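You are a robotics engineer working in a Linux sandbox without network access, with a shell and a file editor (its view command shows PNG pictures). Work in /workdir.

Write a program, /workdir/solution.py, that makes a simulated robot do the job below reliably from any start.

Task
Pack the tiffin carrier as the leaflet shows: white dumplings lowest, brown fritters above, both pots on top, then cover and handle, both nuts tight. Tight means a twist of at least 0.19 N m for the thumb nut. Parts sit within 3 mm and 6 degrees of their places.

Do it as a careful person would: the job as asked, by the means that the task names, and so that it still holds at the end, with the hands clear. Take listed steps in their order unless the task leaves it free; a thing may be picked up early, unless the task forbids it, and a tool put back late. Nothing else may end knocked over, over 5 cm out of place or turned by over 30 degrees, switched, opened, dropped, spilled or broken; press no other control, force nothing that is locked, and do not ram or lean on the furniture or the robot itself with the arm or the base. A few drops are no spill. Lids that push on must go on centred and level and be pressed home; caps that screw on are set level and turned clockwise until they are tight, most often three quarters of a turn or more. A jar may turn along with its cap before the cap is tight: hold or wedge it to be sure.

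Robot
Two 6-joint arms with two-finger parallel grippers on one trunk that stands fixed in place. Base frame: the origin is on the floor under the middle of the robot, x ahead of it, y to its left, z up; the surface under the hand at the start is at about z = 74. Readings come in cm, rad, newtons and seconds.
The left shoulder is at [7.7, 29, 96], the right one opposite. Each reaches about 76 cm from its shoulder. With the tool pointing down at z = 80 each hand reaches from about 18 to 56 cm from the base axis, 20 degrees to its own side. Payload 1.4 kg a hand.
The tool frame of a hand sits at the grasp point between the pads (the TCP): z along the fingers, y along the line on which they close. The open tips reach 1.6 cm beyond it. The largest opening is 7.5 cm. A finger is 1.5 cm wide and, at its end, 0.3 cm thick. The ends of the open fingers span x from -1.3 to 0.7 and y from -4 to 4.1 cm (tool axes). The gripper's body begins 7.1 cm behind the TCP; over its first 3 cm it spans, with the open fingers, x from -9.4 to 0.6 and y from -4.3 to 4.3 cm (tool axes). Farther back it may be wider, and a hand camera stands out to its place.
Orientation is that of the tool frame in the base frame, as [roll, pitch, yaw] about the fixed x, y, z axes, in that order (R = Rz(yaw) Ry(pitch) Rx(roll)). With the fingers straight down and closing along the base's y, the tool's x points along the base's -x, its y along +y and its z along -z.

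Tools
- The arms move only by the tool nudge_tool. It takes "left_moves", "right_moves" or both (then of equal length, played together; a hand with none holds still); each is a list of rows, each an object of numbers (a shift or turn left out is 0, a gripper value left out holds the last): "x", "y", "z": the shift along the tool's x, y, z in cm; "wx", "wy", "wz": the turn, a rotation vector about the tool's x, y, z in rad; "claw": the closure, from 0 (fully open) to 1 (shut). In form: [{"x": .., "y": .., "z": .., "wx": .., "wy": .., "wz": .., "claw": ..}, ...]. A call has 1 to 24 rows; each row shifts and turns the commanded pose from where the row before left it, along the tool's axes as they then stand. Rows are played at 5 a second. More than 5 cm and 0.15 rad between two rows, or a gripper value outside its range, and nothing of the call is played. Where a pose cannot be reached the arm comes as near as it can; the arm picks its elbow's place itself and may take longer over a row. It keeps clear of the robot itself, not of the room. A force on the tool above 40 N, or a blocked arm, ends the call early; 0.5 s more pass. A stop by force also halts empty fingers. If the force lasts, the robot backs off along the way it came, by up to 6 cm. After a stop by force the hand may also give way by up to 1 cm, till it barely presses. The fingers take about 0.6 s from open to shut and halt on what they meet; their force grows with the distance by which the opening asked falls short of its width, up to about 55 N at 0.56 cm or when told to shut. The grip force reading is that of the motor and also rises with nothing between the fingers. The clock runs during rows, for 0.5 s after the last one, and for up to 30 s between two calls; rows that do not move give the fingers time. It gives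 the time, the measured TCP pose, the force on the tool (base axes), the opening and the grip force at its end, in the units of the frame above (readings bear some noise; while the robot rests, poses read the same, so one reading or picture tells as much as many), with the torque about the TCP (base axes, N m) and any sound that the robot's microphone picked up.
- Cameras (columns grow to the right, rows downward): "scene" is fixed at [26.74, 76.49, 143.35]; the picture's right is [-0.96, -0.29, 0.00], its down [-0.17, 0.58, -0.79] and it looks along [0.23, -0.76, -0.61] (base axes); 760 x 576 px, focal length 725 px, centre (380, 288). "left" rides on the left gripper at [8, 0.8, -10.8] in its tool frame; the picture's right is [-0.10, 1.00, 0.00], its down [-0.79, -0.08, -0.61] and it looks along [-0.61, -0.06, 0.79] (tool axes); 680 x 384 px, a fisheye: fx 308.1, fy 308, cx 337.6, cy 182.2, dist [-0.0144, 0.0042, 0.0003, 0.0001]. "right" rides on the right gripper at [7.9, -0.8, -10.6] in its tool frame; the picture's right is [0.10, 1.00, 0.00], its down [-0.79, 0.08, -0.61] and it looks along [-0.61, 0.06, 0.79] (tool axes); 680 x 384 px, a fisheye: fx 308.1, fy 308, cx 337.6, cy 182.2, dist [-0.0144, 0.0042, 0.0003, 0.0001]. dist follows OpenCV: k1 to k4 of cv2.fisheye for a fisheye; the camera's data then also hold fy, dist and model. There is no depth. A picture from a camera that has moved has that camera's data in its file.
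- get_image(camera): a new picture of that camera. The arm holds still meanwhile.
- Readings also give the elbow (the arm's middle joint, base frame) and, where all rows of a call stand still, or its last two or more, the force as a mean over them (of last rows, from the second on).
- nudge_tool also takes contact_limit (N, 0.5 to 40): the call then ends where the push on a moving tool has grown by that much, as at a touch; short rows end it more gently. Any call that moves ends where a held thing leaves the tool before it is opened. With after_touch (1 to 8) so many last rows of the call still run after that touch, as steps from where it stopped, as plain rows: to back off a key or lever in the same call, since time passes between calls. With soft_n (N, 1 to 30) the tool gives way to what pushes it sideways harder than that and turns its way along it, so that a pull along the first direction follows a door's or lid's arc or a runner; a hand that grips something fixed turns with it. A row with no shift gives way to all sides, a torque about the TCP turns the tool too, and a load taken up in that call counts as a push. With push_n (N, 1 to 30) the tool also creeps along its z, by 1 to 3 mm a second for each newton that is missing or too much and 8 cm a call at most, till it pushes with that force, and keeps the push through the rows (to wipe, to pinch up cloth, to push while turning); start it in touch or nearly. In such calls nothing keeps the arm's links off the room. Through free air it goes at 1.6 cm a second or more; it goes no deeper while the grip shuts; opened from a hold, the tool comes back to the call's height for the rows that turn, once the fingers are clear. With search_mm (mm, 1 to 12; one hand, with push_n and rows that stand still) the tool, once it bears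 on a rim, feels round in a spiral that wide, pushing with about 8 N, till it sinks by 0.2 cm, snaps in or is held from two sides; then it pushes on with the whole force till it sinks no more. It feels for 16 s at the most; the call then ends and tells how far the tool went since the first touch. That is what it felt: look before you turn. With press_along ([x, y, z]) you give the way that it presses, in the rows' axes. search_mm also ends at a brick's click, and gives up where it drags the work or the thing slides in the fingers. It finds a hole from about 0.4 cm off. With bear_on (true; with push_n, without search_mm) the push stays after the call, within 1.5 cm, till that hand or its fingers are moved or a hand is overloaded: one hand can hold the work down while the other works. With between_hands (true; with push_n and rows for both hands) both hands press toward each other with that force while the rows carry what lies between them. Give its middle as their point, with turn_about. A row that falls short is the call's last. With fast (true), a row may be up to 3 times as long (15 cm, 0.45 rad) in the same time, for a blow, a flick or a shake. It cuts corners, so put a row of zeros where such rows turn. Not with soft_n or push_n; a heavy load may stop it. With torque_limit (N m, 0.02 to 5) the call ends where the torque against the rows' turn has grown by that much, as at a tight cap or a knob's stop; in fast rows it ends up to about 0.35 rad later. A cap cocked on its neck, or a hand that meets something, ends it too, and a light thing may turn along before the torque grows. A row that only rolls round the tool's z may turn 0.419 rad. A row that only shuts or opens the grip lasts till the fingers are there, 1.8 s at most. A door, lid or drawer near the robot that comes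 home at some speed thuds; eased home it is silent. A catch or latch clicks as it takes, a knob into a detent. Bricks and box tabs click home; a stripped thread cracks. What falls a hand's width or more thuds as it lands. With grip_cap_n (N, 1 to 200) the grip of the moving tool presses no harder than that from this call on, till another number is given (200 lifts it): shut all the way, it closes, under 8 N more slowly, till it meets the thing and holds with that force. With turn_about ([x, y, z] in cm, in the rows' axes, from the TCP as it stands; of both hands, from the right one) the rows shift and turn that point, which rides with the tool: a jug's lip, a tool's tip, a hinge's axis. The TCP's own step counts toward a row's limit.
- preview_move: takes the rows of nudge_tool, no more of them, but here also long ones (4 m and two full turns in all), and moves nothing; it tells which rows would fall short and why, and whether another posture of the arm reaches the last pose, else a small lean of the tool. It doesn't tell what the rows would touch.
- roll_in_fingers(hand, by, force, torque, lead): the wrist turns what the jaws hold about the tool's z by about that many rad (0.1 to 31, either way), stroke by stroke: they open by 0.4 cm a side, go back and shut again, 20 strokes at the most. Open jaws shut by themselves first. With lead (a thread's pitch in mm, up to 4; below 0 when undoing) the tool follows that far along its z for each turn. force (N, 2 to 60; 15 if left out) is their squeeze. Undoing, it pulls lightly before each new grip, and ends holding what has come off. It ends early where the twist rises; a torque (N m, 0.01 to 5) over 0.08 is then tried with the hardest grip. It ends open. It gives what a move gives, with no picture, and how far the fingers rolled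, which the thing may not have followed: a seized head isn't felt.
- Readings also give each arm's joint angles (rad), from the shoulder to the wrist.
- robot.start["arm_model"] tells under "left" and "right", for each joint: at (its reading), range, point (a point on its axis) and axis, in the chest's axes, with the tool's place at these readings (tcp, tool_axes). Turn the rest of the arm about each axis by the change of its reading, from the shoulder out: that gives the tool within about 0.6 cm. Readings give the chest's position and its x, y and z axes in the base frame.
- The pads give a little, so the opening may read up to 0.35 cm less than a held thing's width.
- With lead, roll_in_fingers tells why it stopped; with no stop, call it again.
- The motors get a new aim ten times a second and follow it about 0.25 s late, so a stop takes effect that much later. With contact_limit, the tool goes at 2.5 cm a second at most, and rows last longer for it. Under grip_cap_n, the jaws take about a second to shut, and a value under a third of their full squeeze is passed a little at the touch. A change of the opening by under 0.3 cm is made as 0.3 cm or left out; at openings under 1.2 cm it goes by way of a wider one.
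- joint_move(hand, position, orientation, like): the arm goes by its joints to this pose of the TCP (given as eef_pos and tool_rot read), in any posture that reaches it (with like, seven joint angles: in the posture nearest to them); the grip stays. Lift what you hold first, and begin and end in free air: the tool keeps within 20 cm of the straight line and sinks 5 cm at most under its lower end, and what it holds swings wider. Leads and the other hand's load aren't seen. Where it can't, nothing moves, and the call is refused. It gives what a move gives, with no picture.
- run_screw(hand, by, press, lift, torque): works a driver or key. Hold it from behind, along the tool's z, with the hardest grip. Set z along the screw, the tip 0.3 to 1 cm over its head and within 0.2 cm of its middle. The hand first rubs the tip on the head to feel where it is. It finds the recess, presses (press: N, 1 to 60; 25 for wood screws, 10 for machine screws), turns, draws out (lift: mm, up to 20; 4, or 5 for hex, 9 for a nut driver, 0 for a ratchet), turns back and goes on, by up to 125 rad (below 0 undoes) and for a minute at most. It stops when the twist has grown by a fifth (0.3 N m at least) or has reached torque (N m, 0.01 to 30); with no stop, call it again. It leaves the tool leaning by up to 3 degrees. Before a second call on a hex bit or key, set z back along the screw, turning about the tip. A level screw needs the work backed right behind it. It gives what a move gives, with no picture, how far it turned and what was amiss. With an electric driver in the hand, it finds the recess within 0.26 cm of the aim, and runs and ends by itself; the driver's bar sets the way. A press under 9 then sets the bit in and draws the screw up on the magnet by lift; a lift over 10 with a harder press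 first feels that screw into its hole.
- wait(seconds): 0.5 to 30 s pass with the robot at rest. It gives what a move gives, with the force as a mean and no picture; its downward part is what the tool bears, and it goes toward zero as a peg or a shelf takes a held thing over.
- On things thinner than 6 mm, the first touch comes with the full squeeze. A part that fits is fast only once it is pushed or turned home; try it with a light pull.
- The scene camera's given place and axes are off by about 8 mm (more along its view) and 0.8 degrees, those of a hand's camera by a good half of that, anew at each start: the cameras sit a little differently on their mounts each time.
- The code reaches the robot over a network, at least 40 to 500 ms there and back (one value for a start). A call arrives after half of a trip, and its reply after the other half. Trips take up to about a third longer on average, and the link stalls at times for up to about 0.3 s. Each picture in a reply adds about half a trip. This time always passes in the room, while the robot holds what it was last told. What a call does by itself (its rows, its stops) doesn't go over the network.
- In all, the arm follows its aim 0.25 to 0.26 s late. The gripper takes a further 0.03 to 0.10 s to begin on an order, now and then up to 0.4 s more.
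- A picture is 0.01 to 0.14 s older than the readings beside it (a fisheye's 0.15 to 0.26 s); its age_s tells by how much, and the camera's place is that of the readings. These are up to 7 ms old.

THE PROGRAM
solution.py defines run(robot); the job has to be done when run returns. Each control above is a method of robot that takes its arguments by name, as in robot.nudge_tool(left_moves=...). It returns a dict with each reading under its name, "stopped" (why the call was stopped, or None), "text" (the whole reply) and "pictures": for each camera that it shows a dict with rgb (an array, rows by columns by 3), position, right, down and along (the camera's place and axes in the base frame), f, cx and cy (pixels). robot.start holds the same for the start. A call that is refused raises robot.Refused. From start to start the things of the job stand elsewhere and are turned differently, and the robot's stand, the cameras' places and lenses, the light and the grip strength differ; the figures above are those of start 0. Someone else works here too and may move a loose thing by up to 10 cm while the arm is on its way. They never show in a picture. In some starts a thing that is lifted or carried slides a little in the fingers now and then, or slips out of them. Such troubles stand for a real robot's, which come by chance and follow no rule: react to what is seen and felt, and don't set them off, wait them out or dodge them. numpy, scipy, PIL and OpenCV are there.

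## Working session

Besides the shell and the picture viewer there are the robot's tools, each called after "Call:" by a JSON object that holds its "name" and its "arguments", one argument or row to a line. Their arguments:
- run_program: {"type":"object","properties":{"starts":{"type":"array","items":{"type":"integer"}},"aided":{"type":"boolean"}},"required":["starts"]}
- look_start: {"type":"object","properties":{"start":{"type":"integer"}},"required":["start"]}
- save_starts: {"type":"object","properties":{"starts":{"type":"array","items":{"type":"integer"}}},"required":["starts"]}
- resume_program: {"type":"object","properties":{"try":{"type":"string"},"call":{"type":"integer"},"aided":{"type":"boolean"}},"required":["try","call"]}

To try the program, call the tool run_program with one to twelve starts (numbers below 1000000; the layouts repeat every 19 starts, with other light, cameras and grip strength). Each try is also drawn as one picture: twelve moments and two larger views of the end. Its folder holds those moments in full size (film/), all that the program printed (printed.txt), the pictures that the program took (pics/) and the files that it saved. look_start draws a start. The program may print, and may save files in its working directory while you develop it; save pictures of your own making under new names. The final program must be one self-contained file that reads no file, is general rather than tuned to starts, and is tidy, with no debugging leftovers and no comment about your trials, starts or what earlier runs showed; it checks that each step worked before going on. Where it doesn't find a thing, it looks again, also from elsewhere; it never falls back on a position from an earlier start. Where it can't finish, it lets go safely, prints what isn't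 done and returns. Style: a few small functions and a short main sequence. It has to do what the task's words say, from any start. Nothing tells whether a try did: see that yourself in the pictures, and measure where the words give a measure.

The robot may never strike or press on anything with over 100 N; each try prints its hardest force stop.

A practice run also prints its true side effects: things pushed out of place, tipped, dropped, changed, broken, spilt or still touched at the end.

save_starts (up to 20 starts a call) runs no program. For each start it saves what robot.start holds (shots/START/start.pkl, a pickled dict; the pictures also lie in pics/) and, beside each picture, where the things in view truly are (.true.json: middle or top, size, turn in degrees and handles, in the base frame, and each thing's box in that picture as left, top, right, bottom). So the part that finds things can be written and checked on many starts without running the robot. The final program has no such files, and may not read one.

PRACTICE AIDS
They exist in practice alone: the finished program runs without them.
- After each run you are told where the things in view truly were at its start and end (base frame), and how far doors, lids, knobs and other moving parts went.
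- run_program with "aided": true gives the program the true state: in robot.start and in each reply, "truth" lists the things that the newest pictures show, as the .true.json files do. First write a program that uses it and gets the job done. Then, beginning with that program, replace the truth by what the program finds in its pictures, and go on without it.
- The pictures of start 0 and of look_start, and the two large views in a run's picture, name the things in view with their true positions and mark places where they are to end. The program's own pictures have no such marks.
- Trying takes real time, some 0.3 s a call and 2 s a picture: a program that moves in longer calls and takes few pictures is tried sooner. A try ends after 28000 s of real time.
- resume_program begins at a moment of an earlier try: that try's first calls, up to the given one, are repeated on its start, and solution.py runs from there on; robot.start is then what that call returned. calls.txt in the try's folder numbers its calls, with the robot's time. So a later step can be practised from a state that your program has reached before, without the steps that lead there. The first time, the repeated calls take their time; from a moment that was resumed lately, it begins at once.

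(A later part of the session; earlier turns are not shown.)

```bash
cd /workdir && ls -la src tmp | head -120 && wc -l src/*.py && cat tmp/mk.sh
```

```text
src:
total 112
drwxr-xr-x 2 agent agent  4096 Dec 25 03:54 .
drwxr-xr-x 9 agent agent  4096 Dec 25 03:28 ..
-rw-r--r-- 1 agent agent  9517 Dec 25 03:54 a_geometry.py
-rw-r--r-- 1 agent agent  8322 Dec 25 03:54 b_edges.py
-rw-r--r-- 1 agent agent  6618 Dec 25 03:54 c_calib.py
-rw-r--r-- 1 agent agent  6067 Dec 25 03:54 d_arm.py
-rw-r--r-- 1 agent agent 12059 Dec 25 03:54 e_plan.py
-rw-r--r-- 1 agent agent  8689 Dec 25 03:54 f_find.py
-rw-r--r-- 1 agent agent 15883 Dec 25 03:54 g_act.py
-rw-r--r-- 1 agent agent  6454 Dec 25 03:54 h_pack.py
-rw-r--r-- 1 agent agent  4472 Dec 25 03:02 i_nuts.py
-rw-r--r-- 1 agent agent  5002 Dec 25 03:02 z_exp.py

tmp:
total 116232
drwxr-xr-x 3 agent agent      4096 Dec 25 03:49 .
drwxr-xr-x 9 agent agent      4096 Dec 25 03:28 ..
-rw-r--r-- 1 agent agent      3435 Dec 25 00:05 ba.py
-rw-r--r-- 1 agent agent      3601 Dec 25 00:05 ba2.py
-rw-r--r-- 1 agent agent      2516 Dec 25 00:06 ba3.py
drwxr-xr-x 2 agent agent      4096 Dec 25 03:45 cal
-rw-r--r-- 1 agent agent 100735227 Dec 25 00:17 cal0.pkl
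-rw-r--r-- 1 agent agent      3932 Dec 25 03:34 dev.py
-rw-r--r-- 1 agent agent       639 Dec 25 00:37 err0.pkl
-rw-r--r-- 1 agent agent       567 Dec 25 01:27 fake.py
-rw-r--r-- 1 agent agent   1478375 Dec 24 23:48 leaf.png
-rw-r--r-- 1 agent agent      1947 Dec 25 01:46 lib.py
-rw-r--r-- 1 agent agent      3526 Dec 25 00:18 meas.py
-rw-r--r-- 1 agent agent       194 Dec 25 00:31 mk.py
-rwxr-xr-x 1 agent agent       147 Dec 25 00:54 mk.sh
-rw-r--r-- 1 agent agent   1296215 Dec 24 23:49 nuts.png
-rw-r--r-- 1 agent agent       523 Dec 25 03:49 o1.txt
-rw-r--r-- 1 agent agent       486 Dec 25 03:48 o2.txt
-rw-r--r-- 1 agent agent   2560478 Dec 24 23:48 sc0.png
-rw-r--r-- 1 agent agent   2634661 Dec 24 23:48 sc1.png
-rw-r--r-- 1 agent agent   2617111 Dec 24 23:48 sc2.png
-rw-r--r-- 1 agent agent   2812483 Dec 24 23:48 sc3.png
-rw-r--r-- 1 agent agent   2052533 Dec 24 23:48 sc4.png
-rw-r--r-- 1 agent agent   2492877 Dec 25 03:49 sheet.png
-rw-r--r-- 1 agent agent       518 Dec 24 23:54 sheet.py
-rw-r--r-- 1 agent agent       616 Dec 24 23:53 t1.py
-rw-r--r-- 1 agent agent      2674 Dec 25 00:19 t10.py
-rw-r--r-- 1 agent agent       507 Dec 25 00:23 t11.py
-rw-r--r-- 1 agent agent       309 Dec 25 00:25 t12.py
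-rw-r--r-- 1 agent agent       672 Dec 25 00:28 t13.py
-rw-r--r-- 1 agent agent      1078 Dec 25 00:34 t14.py
-rw-r--r-- 1 agent agent       531 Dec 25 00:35 t15.py
-rw-r--r-- 1 agent agent      2133 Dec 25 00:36 t16.py
-rw-r--r-- 1 agent agent       553 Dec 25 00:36 t17.py
-rw-r--r-- 1 agent agent      1374 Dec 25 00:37 t18.py
-rw-r--r-- 1 agent agent      1708 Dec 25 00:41 t19.py
-rw-r--r-- 1 agent agent       728 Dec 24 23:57 t2.py
-rw-r--r-- 1 agent agent       938 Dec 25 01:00 t20.py
-rw-r--r-- 1 agent agent       693 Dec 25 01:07 t21.py
-rw-r--r-- 1 agent agent       378 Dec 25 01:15 t22.py
-rw-r--r-- 1 agent agent       749 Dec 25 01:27 t23.py
-rw-r--r-- 1 agent agent       460 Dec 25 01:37 t24.py
-rw-r--r-- 1 agent agent       810 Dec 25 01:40 t25.py
-rw-r--r-- 1 agent agent       615 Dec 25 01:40 t26.py
-rw-r--r-- 1 agent agent       787 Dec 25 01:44 t27.py
-rw-r--r-- 1 agent agent       384 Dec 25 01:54 t28.py
-rw-r--r-- 1 agent agent      1544 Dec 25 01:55 t29.py
-rw-r--r-- 1 agent agent      1235 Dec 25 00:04 t3.py
-rw-r--r-- 1 agent agent       942 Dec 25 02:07 t30.py
-rw-r--r-- 1 agent agent       275 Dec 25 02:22 t31.py
-rw-r--r-- 1 agent agent       746 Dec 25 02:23 t32.py
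-rw-r--r-- 1 agent agent       338 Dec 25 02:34 t33.py
-rw-r--r-- 1 agent agent       847 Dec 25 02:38 t34.py
-rw-r--r-- 1 agent agent       372 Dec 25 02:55 t35.py
-rw-r--r-- 1 agent agent       156 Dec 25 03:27 t36.py
-rw-r--r-- 1 agent agent      1151 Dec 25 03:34 t37.py
-rw-r--r-- 1 agent agent       614 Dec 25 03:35 t38.py
-rw-r--r-- 1 agent agent      2036 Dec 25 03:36 t39.py
-rw-r--r-- 1 agent agent       620 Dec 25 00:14 t4.py
-rw-r--r-- 1 agent agent      1720 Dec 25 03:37 t40.py
-rw-r--r-- 1 agent agent      1102 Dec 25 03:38 t41.py
-rw-r--r-- 1 agent agent       606 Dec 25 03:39 t42.py
-rw-r--r-- 1 agent agent       805 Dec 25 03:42 t43.py
-rw-r--r-- 1 agent agent      1568 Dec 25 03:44 t44.py
-rw-r--r-- 1 agent agent       470 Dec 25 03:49 t45.py
-rw-r--r-- 1 agent agent       565 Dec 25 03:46 t46.py
-rw-r--r-- 1 agent agent      1307 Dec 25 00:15 t5.py
-rw-r--r-- 1 agent agent      1631 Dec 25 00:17 t6.py
-rw-r--r-- 1 agent agent       539 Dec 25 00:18 t7.py
-rw-r--r-- 1 agent agent      1782 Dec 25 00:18 t8.py
-rw-r--r-- 1 agent agent      1418 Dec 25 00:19 t9.py
-rw-r--r-- 1 agent agent      2499 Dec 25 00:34 tune.py
-rw-r--r-- 1 agent agent       220 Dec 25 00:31 vs.py
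-rw-r--r-- 1 agent agent       397 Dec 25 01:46 vz.py
-rw-r--r-- 1 agent agent       474 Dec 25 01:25 x10.py
-rw-r--r-- 1 agent agent       622 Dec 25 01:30 x11.py
-rw-r--r-- 1 agent agent       824 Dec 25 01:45 x12.py
-rw-r--r-- 1 agent agent       834 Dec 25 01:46 x13.py
-rw-r--r-- 1 agent agent      1342 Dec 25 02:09 x14.py
-rw-r--r-- 1 agent agent       779 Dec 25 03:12 x15.py
-rw-r--r-- 1 agent agent      1563 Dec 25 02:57 x16.py
-rw-r--r-- 1 agent agent      1101 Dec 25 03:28 x17.py
-rw-r--r-- 1 agent agent      1238 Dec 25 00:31 x5.py
-rw-r--r-- 1 agent agent      1669 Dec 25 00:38 x6.py
-rw-r--r-- 1 agent agent       960 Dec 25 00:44 x7.py
-rw-r--r-- 1 agent agent       526 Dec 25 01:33 x8.py
-rw-r--r-- 1 agent agent      1144 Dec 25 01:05 x9.py
  245 src/a_geometry.py
  175 src/b_edges.py
  116 src/c_calib.py
  141 src/d_arm.py
  250 src/e_plan.py
  163 src/f_find.py
  348 src/g_act.py
  144 src/h_pack.py
  102 src/i_nuts.py
   75 src/z_exp.py
 1759 total
#!/bin/bash
cd /workdir; cat src/[a-y]_*.py src/z_exp.py tmp/lib.py tmp/$1.py > solution.py; python3 -m py_compile solution.py; rm -rf __pycache__
```

```bash
cd /workdir && cat src/a_geometry.py src/b_edges.py
```

```text
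"""Packs the three-tier tiffin carrier. Lengths are in cm, in the robot's base frame."""
from functools import reduce

import cv2
import numpy as np
from scipy.spatial import cKDTree
from scipy.spatial.transform import Rotation

UP = np.array([0.0, 0.0, 1.0])
ROD = 8.4       # from the carrier's middle to each rod


# ---------------------------------------------------------------- geometry

def rot(v):
    return cv2.Rodrigues(np.asarray(v, float))[0]


def rotvec(R):
    return Rotation.from_matrix(R).as_rotvec()


def norm(v):
    return np.linalg.norm(v, axis=-1)


def unit(v):
    return np.asarray(v, float) / (norm(v)[..., None] + 1e-12)


def pose(p=(0, 0, 0), R=np.eye(3)):
    T = np.eye(4)
    T[:3, :3], T[:3, 3] = R, p
    return T


def inv(T):
    return pose(-T[:3, :3].T @ T[:3, 3], T[:3, :3].T)


def apply(T, p):
    return np.asarray(p, float) @ T[:3, :3].T + T[:3, 3]


def step(x):
    """The pose that a shift and a rotation vector stand for."""
    return pose(x[:3], rot(x[3:]))


def twist(T):
    return np.r_[T[:3, 3], rotvec(T[:3, :3])]


def moved(T, shift):
    return pose(shift) @ T


def squared_up(M):
    u, _, vt = np.linalg.svd(M)
    return u @ vt


def yawed(degrees):
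    return rot(UP * np.radians(degrees))


def toward(degrees):
    return yawed(degrees)[:, 0]


def bearing(v):
    return np.degrees(np.arctan2(v[1], v[0]))


def wrap(degrees, period=360):
    return (degrees + period / 2) % period - period / 2


def tilt(T):
    return np.degrees(np.arccos(np.clip(T[2, 2], -1, 1)))


def aim(heading, lean, roll=0.0):
    """Tool axes: the fingers lean from straight down toward a heading and are then rolled."""
    return yawed(heading) @ rot([0, -np.radians(lean), 0]) @ np.diag([-1.0, 1, -1]) @ yawed(roll)


class Chain:
    """An arm's kinematics, with the errors that lie between its motors and its hand."""

    JOINTS = [0, 1, 3, 4, 5, 6]
    FLEX = np.radians([0.04, 0.04, 0.04, 0.4, 0.4, 0.4])    # per N m
    PLAY = np.radians(0.1)
    STIFFNESS = np.array([80, 80, 80, 10, 10, 10.0])        # of the motors, N m per rad
    STRETCHED = np.radians(30)                              # the least bend of the elbow
    TIP = np.array([0.03, 0.05, -0.2])                      # the pads' middle in the tool frame

    def __init__(self, start, side):
        model = start["arm_model"][side]
        chest = pose(start["chest position"], squared_up(np.array(start["chest axes"]).T))
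        self.at = np.array(model["at"])[self.JOINTS]
        self.limits = np.array(model["range"])[self.JOINTS]
        self.points = apply(chest, np.array(model["point"])[self.JOINTS])
        self.axes = unit(np.array(model["axis"])[self.JOINTS] @ chest[:3, :3].T)
        self.home = chest @ pose(model["tcp"], squared_up(np.array(model["tool_axes"]).T))
        self.base = self.points[0]
        self.camera = inv(read_pose(start, side)) @ camera_pose(start["pictures"][side])
        self.errors = np.zeros(15)      # joint offsets, shift of the base, camera mount
        self.level = np.eye(4)          # sets the arm's own frame upright on the table
        self.white = np.full(3, 200.0)  # the colour of paper in its camera
        self.mass, self.centre = 0.0, np.zeros(3)   # of the load: kg, and its place in the tool frame

    def links(self, q):
        """The tool's pose, and a point on each joint's axis and its direction."""
        R, t, points, axes = np.eye(3), np.zeros(3), [], []
        for p, a, angle in zip(self.points, self.axes, q - self.at):
            points.append(R @ p + t)
            axes.append(R @ a)
            R = R @ rot(a * angle)
            t = points[-1] - R @ p
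        return pose(t, R) @ self.home, np.array(points), np.array(axes)

    def fk(self, q):
        return self.links(q)[0]

    def ik(self, T, q=None):
        """The motor angles at which the tool reads T, or None."""
        if q is None:
            swing = np.radians(bearing(T[:3, 3] - self.base)) * self.axes[0][2]
            q = np.array([swing, 0.7, 1.2, 0.5, 1.57, 0.0])
        weight = np.array([1, 1, 1, 20, 20, 20.0])
        for _ in range(30):
            now, points, axes = self.links(q)
            miss = weight * np.r_[T[:3, 3] - now[:3, 3], rotvec(T[:3, :3] @ now[:3, :3].T)]
            if np.abs(miss).max() < 0.003:
                return q
            J = np.c_[np.cross(axes, now[:3, 3] - points), axes].T * weight[:, None]
            change = np.linalg.solve(J.T @ J + 0.05 * np.eye(6), J.T @ miss)
            q = np.clip(q + change / max(1, np.abs(change).max() / 0.5), *self.limits.T)
        return None

    @staticmethod
    def torque(links, mass, place, last=5):
        """The torque of a weight on each joint."""
        return -0.0981 * mass * (np.cross(place - links[1], UP) * links[2]).sum(1) * (np.arange(6) <= last)

    def sag(self, q):
        """How far the arm's weight and its load bend each joint beyond its motor."""
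        T, points, _ = links = self.links(q)
        weights = [(1.2, points[1:3].mean(0), 1), (1.0, points[2:4].mean(0), 2), (0.5, points[4], 3),
                   (0.9, apply(T, [-4, 0, -12])), (self.mass, apply(T, self.centre))]
        torque = sum(self.torque(links, *weight) for weight in weights)
        return self.FLEX * torque + self.PLAY * np.tanh(torque / 0.02)

    def droop(self, q, mass=None):
        """How far the load, or another mass in its place, turns each motor from its command."""
        links = self.links(q)
        return self.torque(links, self.mass if mass is None else mass, apply(links[0], self.centre)) / self.STIFFNESS

    def flange(self, bent):
        return self.level @ moved(self.fk(bent + self.errors[:6]), self.errors[6:9])

    def hand(self, bent):
        """The true pose of the grasp point at these link angles."""
        return self.flange(bent) @ pose(Chain.TIP)

    def eye(self, bent):
        """The true pose of the hand's camera, and how it follows the joints and the errors."""
        T, points, axes = self.links(bent + self.errors[:6])
        T = T @ self.camera @ step(self.errors[9:])
        R = T[:3, :3]
        joints = np.c_[np.cross(axes, T[:3, 3] - points) @ R, axes @ R].T
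        return self.level @ moved(T, self.errors[6:9]), np.c_[joints, np.r_[R.T, np.zeros((3, 3))], np.eye(6)]

    def motors(self, T, near=None):
        """The motor angles that bring the true grasp point to T, or None."""
        q = self.ik(moved(inv(self.level) @ T @ pose(-Chain.TIP), -self.errors[6:9]),
                    None if near is None else near + self.errors[:6])
        if q is None:
            return None
        q = q - self.errors[:6]
        q = q - self.sag(q)
        return q if q[2] > self.STRETCHED and np.all((q > self.limits[:, 0]) & (q < self.limits[:, 1])) else None


def read_pose(reply, side):
    return pose(reply[side + "_eef_pos"], Rotation.from_euler("xyz", reply[side + "_tool_rot"]).as_matrix())


def camera_pose(picture):
    return pose(picture["position"], squared_up(np.array([picture[k] for k in ("right", "down", "along")]).T))


class View:
    """A picture of a hand's fisheye camera, and where it was taken from."""

    def __init__(self, picture, chain, bent, opening):
        self.rgb, self.chain, self.bent, self.opening = picture["rgb"], chain, bent, opening
        self.f, self.centre, self.k = picture["f"], np.array([picture["cx"], picture["cy"]]), picture["dist"]
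        self.slack = np.zeros(6)
        self.update()
        self.mask = self.clear()
        lab = cv2.cvtColor(cv2.GaussianBlur(self.rgb.astype(np.float32) / 255, (0, 0), 0.6), cv2.COLOR_RGB2Lab)
        self.tones = np.dstack([lab[..., 0], 1.5 * cv2.GaussianBlur(lab[..., 1:], (0, 0), 0.6)])

    def update(self):
        self.T, self.jacobian = self.chain.eye(self.bent + self.slack)
        self.hand = self.chain.hand(self.bent + self.slack)

    def bend(self, angle):
        k, s = self.k, angle * angle
        return angle * (1 + s * (k[0] + s * (k[1] + s * (k[2] + s * k[3]))))

    def lens(self, p):
        r = np.hypot(p[..., 0], p[..., 1]) + 1e-9
        return self.centre + p[..., :2] * (self.f * self.bend(np.arctan2(r, p[..., 2])) / r)[..., None]

    def pixel(self, p):
        return self.lens(apply(inv(self.T), p))

    def ray(self, pixel):
        d = (np.asarray(pixel, float) - self.centre) / self.f
        r = norm(d) + 1e-9
        angle = r
        for _ in range(4):
            angle = angle + r - self.bend(angle)
        d = np.concatenate([d * (np.sin(angle) / r)[..., None], np.cos(angle)[..., None]], -1)
        return d @ self.T[:3, :3].T

    def on_level(self, pixel, z):
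        d = self.ray(pixel)
        return self.T[:3, 3] + d * ((z - self.T[2, 3]) / d[..., 2])[..., None]

    def clear(self):
        """Mask of the pixels that show the room, not the hand."""
        mask = np.zeros(self.rgb.shape[:2], np.uint8)
        cv2.circle(mask, tuple(self.centre.round().astype(int)), int(1.07 * self.f), 1, -1)
        y = self.opening / 2
        solids = [[(0.7, s * (y - 0.1), 1.7), (0.7, s * (y + 0.4), 1.7), (-0.6, s * (y - 0.1), 1.7),
                   (0.7, s * (y + 2.3), -3.6), (0.7, s * (y + 2.3), -8), (-8, s * (y - 0.1), -8)] for s in (1, -1)]
        solids.append([(x, y, z) for x in (0.7, -2) for y in (-4.6, 0, 4.6) for z in (-4.8, -12)])
        for solid in solids:
            corners = self.pixel(apply(self.hand, solid))
            cv2.fillConvexPoly(mask, cv2.convexHull(corners.round().astype(np.int32)), 0)
        return mask


# ---------------------------------------------------------------- outlines of the things
# An outline has one row a point: place, tangent, and the sign of its edge (0: either way).

def ring(r, z, at=(0, 0), n=48, arc=(0, 360), sign=0):
    a = np.radians(arc[0] + (np.arange(n) + 0.5) / n * (arc[1] - arc[0]))
    out = np.c_[np.cos(a), np.sin(a), 0 * a]
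    return np.c_[[*at, z] + r * out, np.cross(UP, out), np.full(n, sign)]


def stroke(a, b, n=4, sign=0):
    a, b = np.array(a, float), np.array(b, float)
    return np.c_[a + (np.arange(n)[:, None] + 0.5) / n * (b - a), np.tile(unit(b - a), (n, 1)), np.full(n, sign)]


def facing(outline, eye, slope=0.0):
    """The part of a level outline whose outer side, rising inward by a slope, is turned to the eye."""
    normal = np.cross(outline[:, 3:6], UP) + slope * UP
    return outline[(normal * unit(eye - outline[:, :3])).sum(1) > 0.05]


def flanks(a, b, r, eye, n=4, sign=0):
    """The two edges of a round bar."""
    lines = np.r_[stroke(a, b, n, sign), stroke(b, a, n, sign)]
    sight = np.cross(lines[:, 3:6], eye - lines[:, :3])
    slant = np.minimum(r / norm(sight), 1)[:, None]
    lines[:, :3] += r * (np.sqrt(1 - slant ** 2) * unit(sight) + slant * unit(np.cross(sight, lines[:, 3:6])))
    return lines


def both(outline):
    """An outline, and the same turned half round."""
    return np.r_[outline, outline * [-1, -1, 1, -1, -1, 1, 1]]


def past(outline, eye, r, low, high):
    """The part of an outline that a tube round the z axis does not hide."""
    p, d = outline[:, :3], eye - outline[:, :3]
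    a, b, c = (d[:, :2] ** 2).sum(1), (p[:, :2] * d[:, :2]).sum(1), (p[:, :2] ** 2).sum(1) - r * r
    root = np.sqrt(np.maximum(b * b - a * c, 0))
    t = np.array([-b - root, -b + root]) / a
    z = p[:, 2] + t * d[:, 2]
    return outline[~((root > 0) & (t > 0) & (t < 1) & (z > low) & (z < high)).any(0)]


def lugs(z, half=1.1, end=9.52, corner=1.0):
    x = end - corner
    return both(np.r_[stroke([7.2, -half, z], [x, -half, z]), stroke([x, half, z], [7.2, half, z]),
                      ring(corner, z, (x, corner - half), 4, (-90, 0)), ring(corner, z, (x, half - corner), 4, (0, 90)),
                      stroke([end, -0.4, z], [end, 0.4, z], 2)])


def eyelets(top, low, eye):
    return np.r_[lugs(top), facing(lugs(low), eye), both(ring(0.38, top, (ROD, 0), 12))]


def clipped(outline):
    """A disc's edge without the stretches where its lugs join it."""
    return outline[abs(outline[:, 1]) > 1.5]


def tier_outline(eye):
    return np.r_[ring(6.76, 4.55, n=72), facing(ring(7.08, 4.36, n=72), eye, 1), facing(ring(7, 0.05, n=72), eye),
                 flanks([0, 0, 0.4], [0, 0, 4.2], 6.99, eye, 6), past(eyelets(3.72, 3.33, eye), eye, 7.05, 0, 4.55)]


def rods_outline(eye, low=1.0):
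    return np.concatenate([flanks([x, 0, low], [x, 0, 16.7], 0.27, eye, int(34 - 2 * low)) for x in (ROD, -ROD)])


def carrier_outline(eye):
    return np.r_[clipped(ring(7.06, 0.6, n=72)), lugs(0.6, 1.27, 9.52, 0.8), rods_outline(eye)]


def cover_outline(eye):
    return np.r_[clipped(ring(7, 0.56, n=72)), facing(clipped(ring(7.03, 0.08, n=72)), eye), eyelets(0.4, 0, eye),
                 ring(1.035, 2.35, n=16), facing(ring(1.035, 1.28, n=16), eye), flanks([0, 0, 1.4], [0, 0, 2.2], 1.05, eye, 2)]


def handle_outline(eye):
    def feet(z):
        corners = [(6.8, 1.15), (6.8, 1.6), (3.6, 1.6), (3.6, -1.6), (6.8, -1.6), (6.8, -1.15)]
        return both(np.concatenate([stroke([*a, z], [*b, z], n) for a, b, n in zip(corners, corners[1:], (2, 5, 6, 5, 2))]))
    bow = [(4.57, 0.6), (4.38, 2.1), (4.19, 3.6), (3.93, 4.46), (3.1, 4.74)]
    bows = [flanks([s * a, 0, b], [s * c, 0, d], 0.38, eye, 3) for (a, b), (c, d) in zip(bow, bow[1:]) for s in (1, -1)]
    end = ring(0.74, 2.6 * np.sign(eye[0]), (4.77, 0), 12)[:, [2, 1, 0, 5, 4, 3, 6]]
    return np.concatenate([eyelets(0.46, 0, eye), feet(0.41), facing(feet(0), eye), *bows, end,
                           flanks([-2.6, 0, 4.77], [2.6, 0, 4.77], 0.775, eye, 10)])


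def drum(r, low, high, eye, n=32):
    ends = [ring(r, z, n=n) if open_to_view else facing(ring(r, z, n=n), eye)
            for z, open_to_view in ((high, eye[2] > high), (low, eye[2] < low))]
    return np.concatenate(ends + [flanks([0, 0, low], [0, 0, high], r, eye, 2)])


def pot_outline(eye):
    return np.r_[drum(2.44, 2.7, 3.57, eye), facing(ring(2.35, 0.1, n=16), eye), flanks([0, 0, 0.2], [0, 0, 2.4], 2.35, eye)]


def nut_outline(eye):
    hole = ring(0.27, 1.6 if eye[2] > 0 else 0, n=8)
    return np.r_[drum(1.29, 0.46, 1.6, eye), past(np.r_[drum(0.72, 0, 0.44, eye, 16), hole], eye, 1.29, 0.46, 1.6)]


def ball_outline(eye):
    sight = eye - [0, 0, 1.65]
    slant = 1.75 / norm(sight)
    R = Rotation.align_vectors([sight], [UP])[0].as_matrix()
    o = ring(1.75 * np.sqrt(1 - slant ** 2), 1.75 * slant, n=40)
    return np.c_[o[:, :3] @ R.T + [0, 0, 1.65], o[:, 3:6] @ R.T, o[:, 6]]


# ---------------------------------------------------------------- fitting outlines to edges

def sample(image, pixel):
    flat = pixel.reshape(-1, pixel.shape[-2], 2).astype(np.float32)
    return cv2.remap(image, flat, None, cv2.INTER_LINEAR).reshape(pixel.shape[:-1] + image.shape[2:])


def edges(view, points, tangents, signs, reach):
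    """For points of an outline: pixel, normal, offset of the best edge along it, and its strength.

    A sign of +1 asks for an edge that is brighter on the outline's left side, seen from the camera."""
    at = view.pixel(points)
    along = unit(view.pixel(points + 0.01 * tangents) - at)
    normal = np.c_[along[:, 1], -along[:, 0]]
    steps = np.arange(-reach - 1, reach + 1.01, 0.5)
    line = at[:, None] + steps[:, None] * normal[:, None]
    profile = sum(sample(view.tones, line + k * along[:, None]) for k in (-1, 0, 1)) / 3
    slope = profile[:, 2:] - profile[:, :-2]
    power = np.where(signs[:, None] == 0, norm(slope), np.maximum(0, slope[..., 0] * signs[:, None]))
    middle, offsets = power[:, 1:-1], steps[2:-2]
    peaks = (middle >= power[:, :-2]) & (middle >= power[:, 2:])
    best = (peaks * np.sqrt(middle) * np.exp(-(offsets / reach) ** 2)).argmax(1)
    a, b, c = (power[np.arange(len(at)), best + k] for k in (0, 1, 2))
    offset = offsets[best] + 0.5 * np.clip((a - c) / (2 * (a - 2 * b + c) - 1e-6), -0.5, 0.5)
    return at, normal, offset, b * peaks[np.arange(len(at)), best]


def trace(shape, T, view, reach):
    """Offsets of the edges near an outline at T, their strengths, and how they follow the pose."""
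    o = shape(apply(inv(T), view.T[:3, 3]))
    points = apply(T, o[:, :3])
    at, normal, offset, strength = edges(view, points, o[:, 3:6] @ T[:3, :3].T, o[:, 6], reach)
    slope = np.stack([((view.pixel(points + 1e-3 * e) - at) * normal).sum(1) / 1e-3 for e in T[:3, :3].T], 1)
    shown = sample(view.mask, at[None])[0] == 1
    return offset[shown], strength[shown], np.c_[slope, np.cross(o[:, :3], slope)][shown]


def fit(shape, guess, views, spread, reaches=(8, 5, 3, 2, 2), start=np.zeros(6)):
    """The pose that lays an outline on the views' edges, and the share of it that finds one.

    The spread tells how far it may lie from the guess: along its axes in cm, then about them in degrees."""
    spread = np.r_[spread[:3], np.radians(spread[3:])]
    T, prior = guess @ step(start * spread), spread ** -2.0
    for reach in reaches:
        offset, strength, J = map(np.concatenate, zip(*(trace(shape, T, view, reach) for view in views)))
        x, away = np.zeros(6), twist(inv(guess) @ T)
        for _ in range(6):
            weight = np.clip(strength / 4 - 0.3, 0, 1) / (1 + ((offset - J @ x) / (0.3 * reach)) ** 2) * 4 / reach ** 2
            x = np.linalg.solve(J.T @ (J * weight[:, None]) + np.diag(prior), J.T @ (weight * offset) - prior * away)
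        T = T @ step(x)
    return T, ((abs(offset - J @ x) < 1) & (strength > 2.5)).sum() / max(len(offset), 20)


def search(shape, guess, views, spread, enough=0.75, tries=16):
    """The best of fits from several starts."""
    found = []
    for start in np.r_[np.zeros((1, 6)), np.random.default_rng(0).normal(size=(tries - 1, 6))]:
        found.append(fit(shape, guess, views, spread, (12, 8, 5, 3, 2, 2), start))
        if found[-1][1] > enough:
            break
    return max(found, key=lambda f: f[1])
```

```bash
cd /workdir && cat src/c_calib.py src/d_*.py
```

```text
# ---------------------------------------------------------------- calibration on the leaflet

class Landmarks:
    """Points of the leaflet's print. They tell where a hand's camera truly is."""

    SLACK = np.radians([0.06, 0.04, 0.04, 0.08, 0.12, 0.12])
    ERRORS = np.r_[np.radians([0.3, 0.5, 0.7, 3, 2, 3]), [1.2] * 3, [0.8] * 3, np.radians([0.6] * 3)]
    CELL = 0.12

    def __init__(self):
        slope = np.array([0.5, 0, 0.866])       # the leaflet leans back, somewhere behind the carrier
        self.sheet = pose([69, 24, 74] - 3 * slope, np.c_[[0, -1, 0], slope, np.cross([0, -1, 0], slope)])
        self.sift = cv2.SIFT_create(contrastThreshold=0.02)
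        self.flat, self.looks, self.points = np.zeros((0, 2)), np.zeros((0, 128), np.float32), np.zeros((0, 3))
        self.seen = []      # view, indices of points, pixels

    def features(self, view):
        """Places on the sheet, pixels and descriptors, from the picture as seen square on."""
        u, v = np.meshgrid(np.arange(0, 68, self.CELL), np.arange(0, 38, self.CELL))
        pixel = view.pixel(apply(self.sheet, np.stack([u, v, 0 * u], -1))).astype(np.float32)
        image = cv2.remap(cv2.cvtColor(view.rgb, cv2.COLOR_RGB2GRAY), pixel, None, cv2.INTER_CUBIC)
        clear = cv2.remap(view.clear(), pixel, None, cv2.INTER_NEAREST)
        keys = list({k.pt: k for k in self.sift.detect(image, cv2.erode(clear, np.ones((7, 7))))
                     if k.size < 14}.values())
        for k in keys:
            k.angle = 0
        keys, looks = self.sift.compute(image, keys)
        flat = (np.array([k.pt for k in keys]).reshape(-1, 2) - 0.25) * self.CELL
        return flat, view.pixel(apply(self.sheet, np.c_[flat, 0 * flat[:, 0]])), looks

    def distances(self, looks):
        squares = (looks ** 2).sum(1)[:, None] + (self.looks ** 2).sum(1) - 2 * looks @ self.looks.T
        return np.sqrt(np.maximum(squares, 0))

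    def link(self, view, flat, pixel, looks):
        """Ties a view's features to those of the views before it."""
        new = np.ones(len(flat), bool)
        if self.seen:
            far = self.distances(looks)
            best = far.argmin(1)
            rival = np.where(norm(self.flat[best][:, None] - self.flat) < 0.4, 1e4, far).min(1)
            good = np.flatnonzero((far.min(1) < np.minimum(230, 0.8 * rival))
                                  & (far.argmin(0)[best] == np.arange(len(flat))))
            H, kept = cv2.findHomography(flat[good], self.flat[best[good]], cv2.RANSAC, 0.25) \
                if len(good) >= 12 else (None, None)
            if H is None or kept.sum() < 12:
                return
            good = good[kept.ravel() > 0]
            self.seen.append((view, best[good], pixel[good]))
            flat, new[good] = cv2.perspectiveTransform(flat[None], H)[0], False
        if len(self.flat) < 2500:
            self.seen.append((view, len(self.flat) + np.arange(new.sum()), pixel[new]))
            self.flat, self.looks = np.r_[self.flat, flat[new]], np.r_[self.looks, looks[new]]

    def learn(self, views):
        found = [(v, *self.features(v)) for v in views]
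        for view, flat, pixel, looks in sorted(found, key=lambda f: -len(f[1])):
            if len(flat) >= 20:
                self.link(view, flat, pixel, looks)
        if len(self.seen) < len(views):
            raise Trouble("the leaflet was not seen well enough")
        keep = np.bincount(np.concatenate([i for _, i, _ in self.seen])) >= 3
        self.seen = [(v, (np.cumsum(keep) - 1)[i[keep[i]]], p[keep[i]]) for v, i, p in self.seen]
        self.looks, self.flat = self.looks[keep], self.flat[keep]
        self.points = apply(self.sheet, np.c_[self.flat, 0 * self.flat[:, 0]])

    @staticmethod
    def misses(view, points, pixel, reach):
        """Weighted pixel errors, and how they follow the camera's pose and the points."""
        local = apply(inv(view.T), points)
        at = view.lens(local)
        D = np.stack([(view.lens(local + 1e-4 * e) - at) / 1e-4 for e in np.eye(3)], -1)
        weight = 1 / np.sqrt(1 + (norm(pixel - at) / reach) ** 2)[:, None] / 0.5
        D = D * weight[..., None]
        return (pixel - at) * weight, np.concatenate([-D, np.cross(D, local[:, None])], -1), D @ view.T[:3, :3].T

    def adjust(self, views, reaches):
        """Bundle adjustment of the arms' errors, each view's slack and the points."""
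        chains = list({id(v.chain): v.chain for v in views}.values())
        first = 15 * len(chains)
        prior = np.r_[np.tile(self.ERRORS, len(chains)), np.tile(self.SLACK, len(views))] ** -2.0
        for reach in reaches:
            x = np.concatenate([c.errors for c in chains] + [v.slack for v in views])
            A, a = np.diag(prior), -prior * x
            B = np.zeros((len(x), len(self.points), 3))
            C, c = np.tile(np.eye(3) * 2e-4 * reach, (len(self.points), 1, 1)), np.zeros((len(self.points), 3))
            for view, i, pixel in self.seen:
                miss, by_pose, by_point = self.misses(view, self.points[i], pixel, reach)
                J = by_pose @ np.c_[view.jacobian, view.jacobian[:, :6]]
                own = np.r_[15 * chains.index(view.chain) + np.arange(15),
                            first + 6 * views.index(view) + np.arange(6)]
                A[np.ix_(own, own)] += np.einsum("nij,nik->jk", J, J)
                a[own] += np.einsum("nij,ni->j", J, miss)
                B[np.ix_(own, i)] += np.einsum("nij,nik->jnk", J, by_point)
                C[i] += np.einsum("nij,nik->njk", by_point, by_point)
                c[i] += np.einsum("nij,ni->nj", by_point, miss)
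            C = np.linalg.inv(C)
            BC = np.einsum("apk,pkl->apl", B, C).reshape(len(x), -1)
            change = np.linalg.solve(A - BC @ B.reshape(len(x), -1).T, a - BC @ c.ravel())
            self.points += np.einsum("pkl,pl->pk", C, c - np.einsum("apk,a->pk", B, change))
            x += change
            for k, chain in enumerate(chains):
                chain.errors = x[15 * k:15 * k + 15]
            for k, view in enumerate(views):
                view.slack = x[first + 6 * k:first + 6 * k + 6]
                view.update()

    def paper(self, chain):
        """The colour of the leaflet's paper in an arm's camera."""
        tones = [sample(view.rgb, pixel[None] + [0, 5])[0] for view, _, pixel in self.seen
                 if view.chain is chain and len(pixel) > 30]
        if not tones:
            raise Trouble("the leaflet was not seen well enough")
        return np.float32(np.median([np.median(t[t.sum(1) >= np.percentile(t.sum(1), 70)], 0) for t in tones], 0))


# ---------------------------------------------------------------- moving an arm

class Trouble(Exception):
    """A step did not work; it may be tried again."""


def between(A, B, share):
    return A @ step(twist(inv(A) @ B) * share)


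class Arm:
    """An arm that is moved by the true pose of its grasp point."""

    def __init__(self, robot, side):
        self.robot, self.side, self.chain = robot, side, Chain(robot.start, side)
        self.swing = self.chain.at[0]
        self.take(robot.start)
        self.aimed = self.q

    def take(self, reply):
        angles = np.array(reply[self.side + "_joint angles"])[Chain.JOINTS]
        q = self.chain.ik(read_pose(reply, self.side), angles)
        self.q = angles if q is None else q
        self.swing = np.clip(self.swing, self.q[0] - Chain.PLAY, self.q[0] + Chain.PLAY)
        self.width, self.reply = reply[self.side + "_gripper_width"], reply

    @property
    def bent(self):
        return np.r_[self.swing, (self.q + self.chain.sag(self.q))[1:]]

    @property
    def T(self):
        return self.chain.hand(self.bent)

    @property
    def lag(self):
        """How far the motors trail their command, by friction or by what the hand touches."""
        return self.aimed + self.chain.droop(self.q) - self.q

    def heading(self, p):
        return bearing(p - self.chain.base)

    def at(self, p, lean, turn=0, roll=0):
        return pose(p, aim(self.heading(p) + turn, lean, roll))

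    def motors(self, T, near=None):
        """The motor angles for a pose, which is drawn in if it lies just beyond the arm's reach."""
        for back in (0, 0.4, 0.8, 1.4, 2, 3, 4.5):
            q = self.chain.motors(moved(T, -back * toward(self.heading(T[:3, 3]))), near)
            if q is not None:
                return q
        raise Trouble(f"the {self.side} arm does not reach {T[:3, 3].round(1)}")

    def send(self, rows, **options):
        reply = self.robot.nudge_tool(**{self.side + "_moves": rows}, **options)
        self.take(reply)
        if reply["stopped"] or "out of reach" in reply["text"]:
            self.aimed = self.q
            raise Trouble(reply["stopped"] or f"the {self.side} arm fell short")

    def play(self, angles, pace, **options):
        """Commands motor angles one after the other, with straight rows between them."""
        command, rows = self.chain.fk(self.aimed), []
        for A, B in zip([self.aimed] + angles, angles):
            A, B = self.chain.fk(A), self.chain.fk(B)
            way = twist(inv(A) @ B)
            n = int(max(norm(way[:3]) / pace, norm(way[3:]) / 0.14)) + 1
            for k in range(1, n + 1):
                row = twist(inv(command) @ between(A, B, k / n))
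                row = np.r_[row[:3].round(2), row[3:].round(4)]
                command = command @ step(row)
                rows.append(dict(zip(("x", "y", "z", "wx", "wy", "wz"), row.tolist())))
        self.aimed = angles[-1]
        for k in range(0, len(rows), 24):
            self.send(rows[k:k + 24], **options)

    def go(self, T, pace=4.5):
        """Swings to a pose by the joints, eased in and out."""
        q = self.motors(T)
        fine = np.linspace(self.aimed, q - self.chain.droop(q), 13)
        poses = [self.chain.fk(q) for q in fine]
        steps = np.array([twist(inv(A) @ B) for A, B in zip(poses, poses[1:])])
        way = np.r_[0, np.cumsum(np.maximum(norm(steps[:, :3]) / pace, norm(steps[:, 3:]) / 0.135) + 1e-6)]
        shares = np.linspace(0, 1, int(1.35 * way[-1]) + 4)[1:]
        shares = way[-1] * (0.4 * shares + 0.3 * (1 - np.cos(np.pi * shares)))
        self.play(list(np.array([np.interp(shares, way, q) for q in fine.T]).T), 4.8)

    def anchor(self):
        """Gives the command once more as a whole pose, since rows only add to it and their errors pile up."""
        T = self.chain.fk(self.aimed)
        try:
            self.take(self.robot.joint_move(hand=self.side, position=T[:3, 3].tolist(), like=np.insert(self.aimed, 2, 0).tolist(),
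                                            orientation=Rotation.from_matrix(T[:3, :3]).as_euler("xyz").tolist()))
        except self.robot.Refused:
            print('   anchor refused')  #D
            pass

    def line(self, *stops, lag=0, pace=1.5, **options):
        """Moves through poses in straight lines, with the command ahead by a lag."""
        offset = self.q - self.bent + self.chain.sag(self.bent)
        angles = [self.motors(T, self.q) + offset for T in stops]
        self.play([q - self.chain.droop(q) + lag for q in angles], pace, **options)

    def settle(self, T, within=0.08, tries=5, play=0.15):
        """Works off what friction leaves between the hand and T; the height may be off by some play."""
        for _ in range(tries):
            goal = moved(T, UP * np.clip(self.T[2, 3] - T[2, 3], -play, play))
            miss = twist(inv(self.T) @ goal)
            if max(norm(miss[:3]), 8 * norm(miss[3:])) < within:
                break
            self.line(goal, lag=np.clip(self.lag, -0.025, 0.025))

    def bear(self, mass, centre=np.zeros(3)):
        """Takes up a load, or gives it off, where the hand is."""
        change, self.chain.mass, self.chain.centre = abs(mass - self.chain.mass), mass, centre
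        if change > 0.03:
            self.play([self.q - self.chain.droop(self.q)], 0.8)

    def push(self, force):
        """The lag with which the hand presses straight down on its load."""
        return self.chain.droop(self.q, force / 9.81)

    def open(self, width):
        self.send([{"claw": float(np.clip(1 - width / 7.5, 0, 1))}])

    def shut(self, force):
        self.send([{"claw": 1.0}], grip_cap_n=force)

    def rest(self):
        for _ in range(4):
            before = self.q
            self.take(self.robot.wait(seconds=0.5))
            if abs(self.q - before).max() < 0.002:
                break

    def look(self):
        self.rest()
        picture = self.robot.get_image(camera=self.side)["pictures"][self.side]
        return View(picture, self.chain, self.bent, self.width)
```

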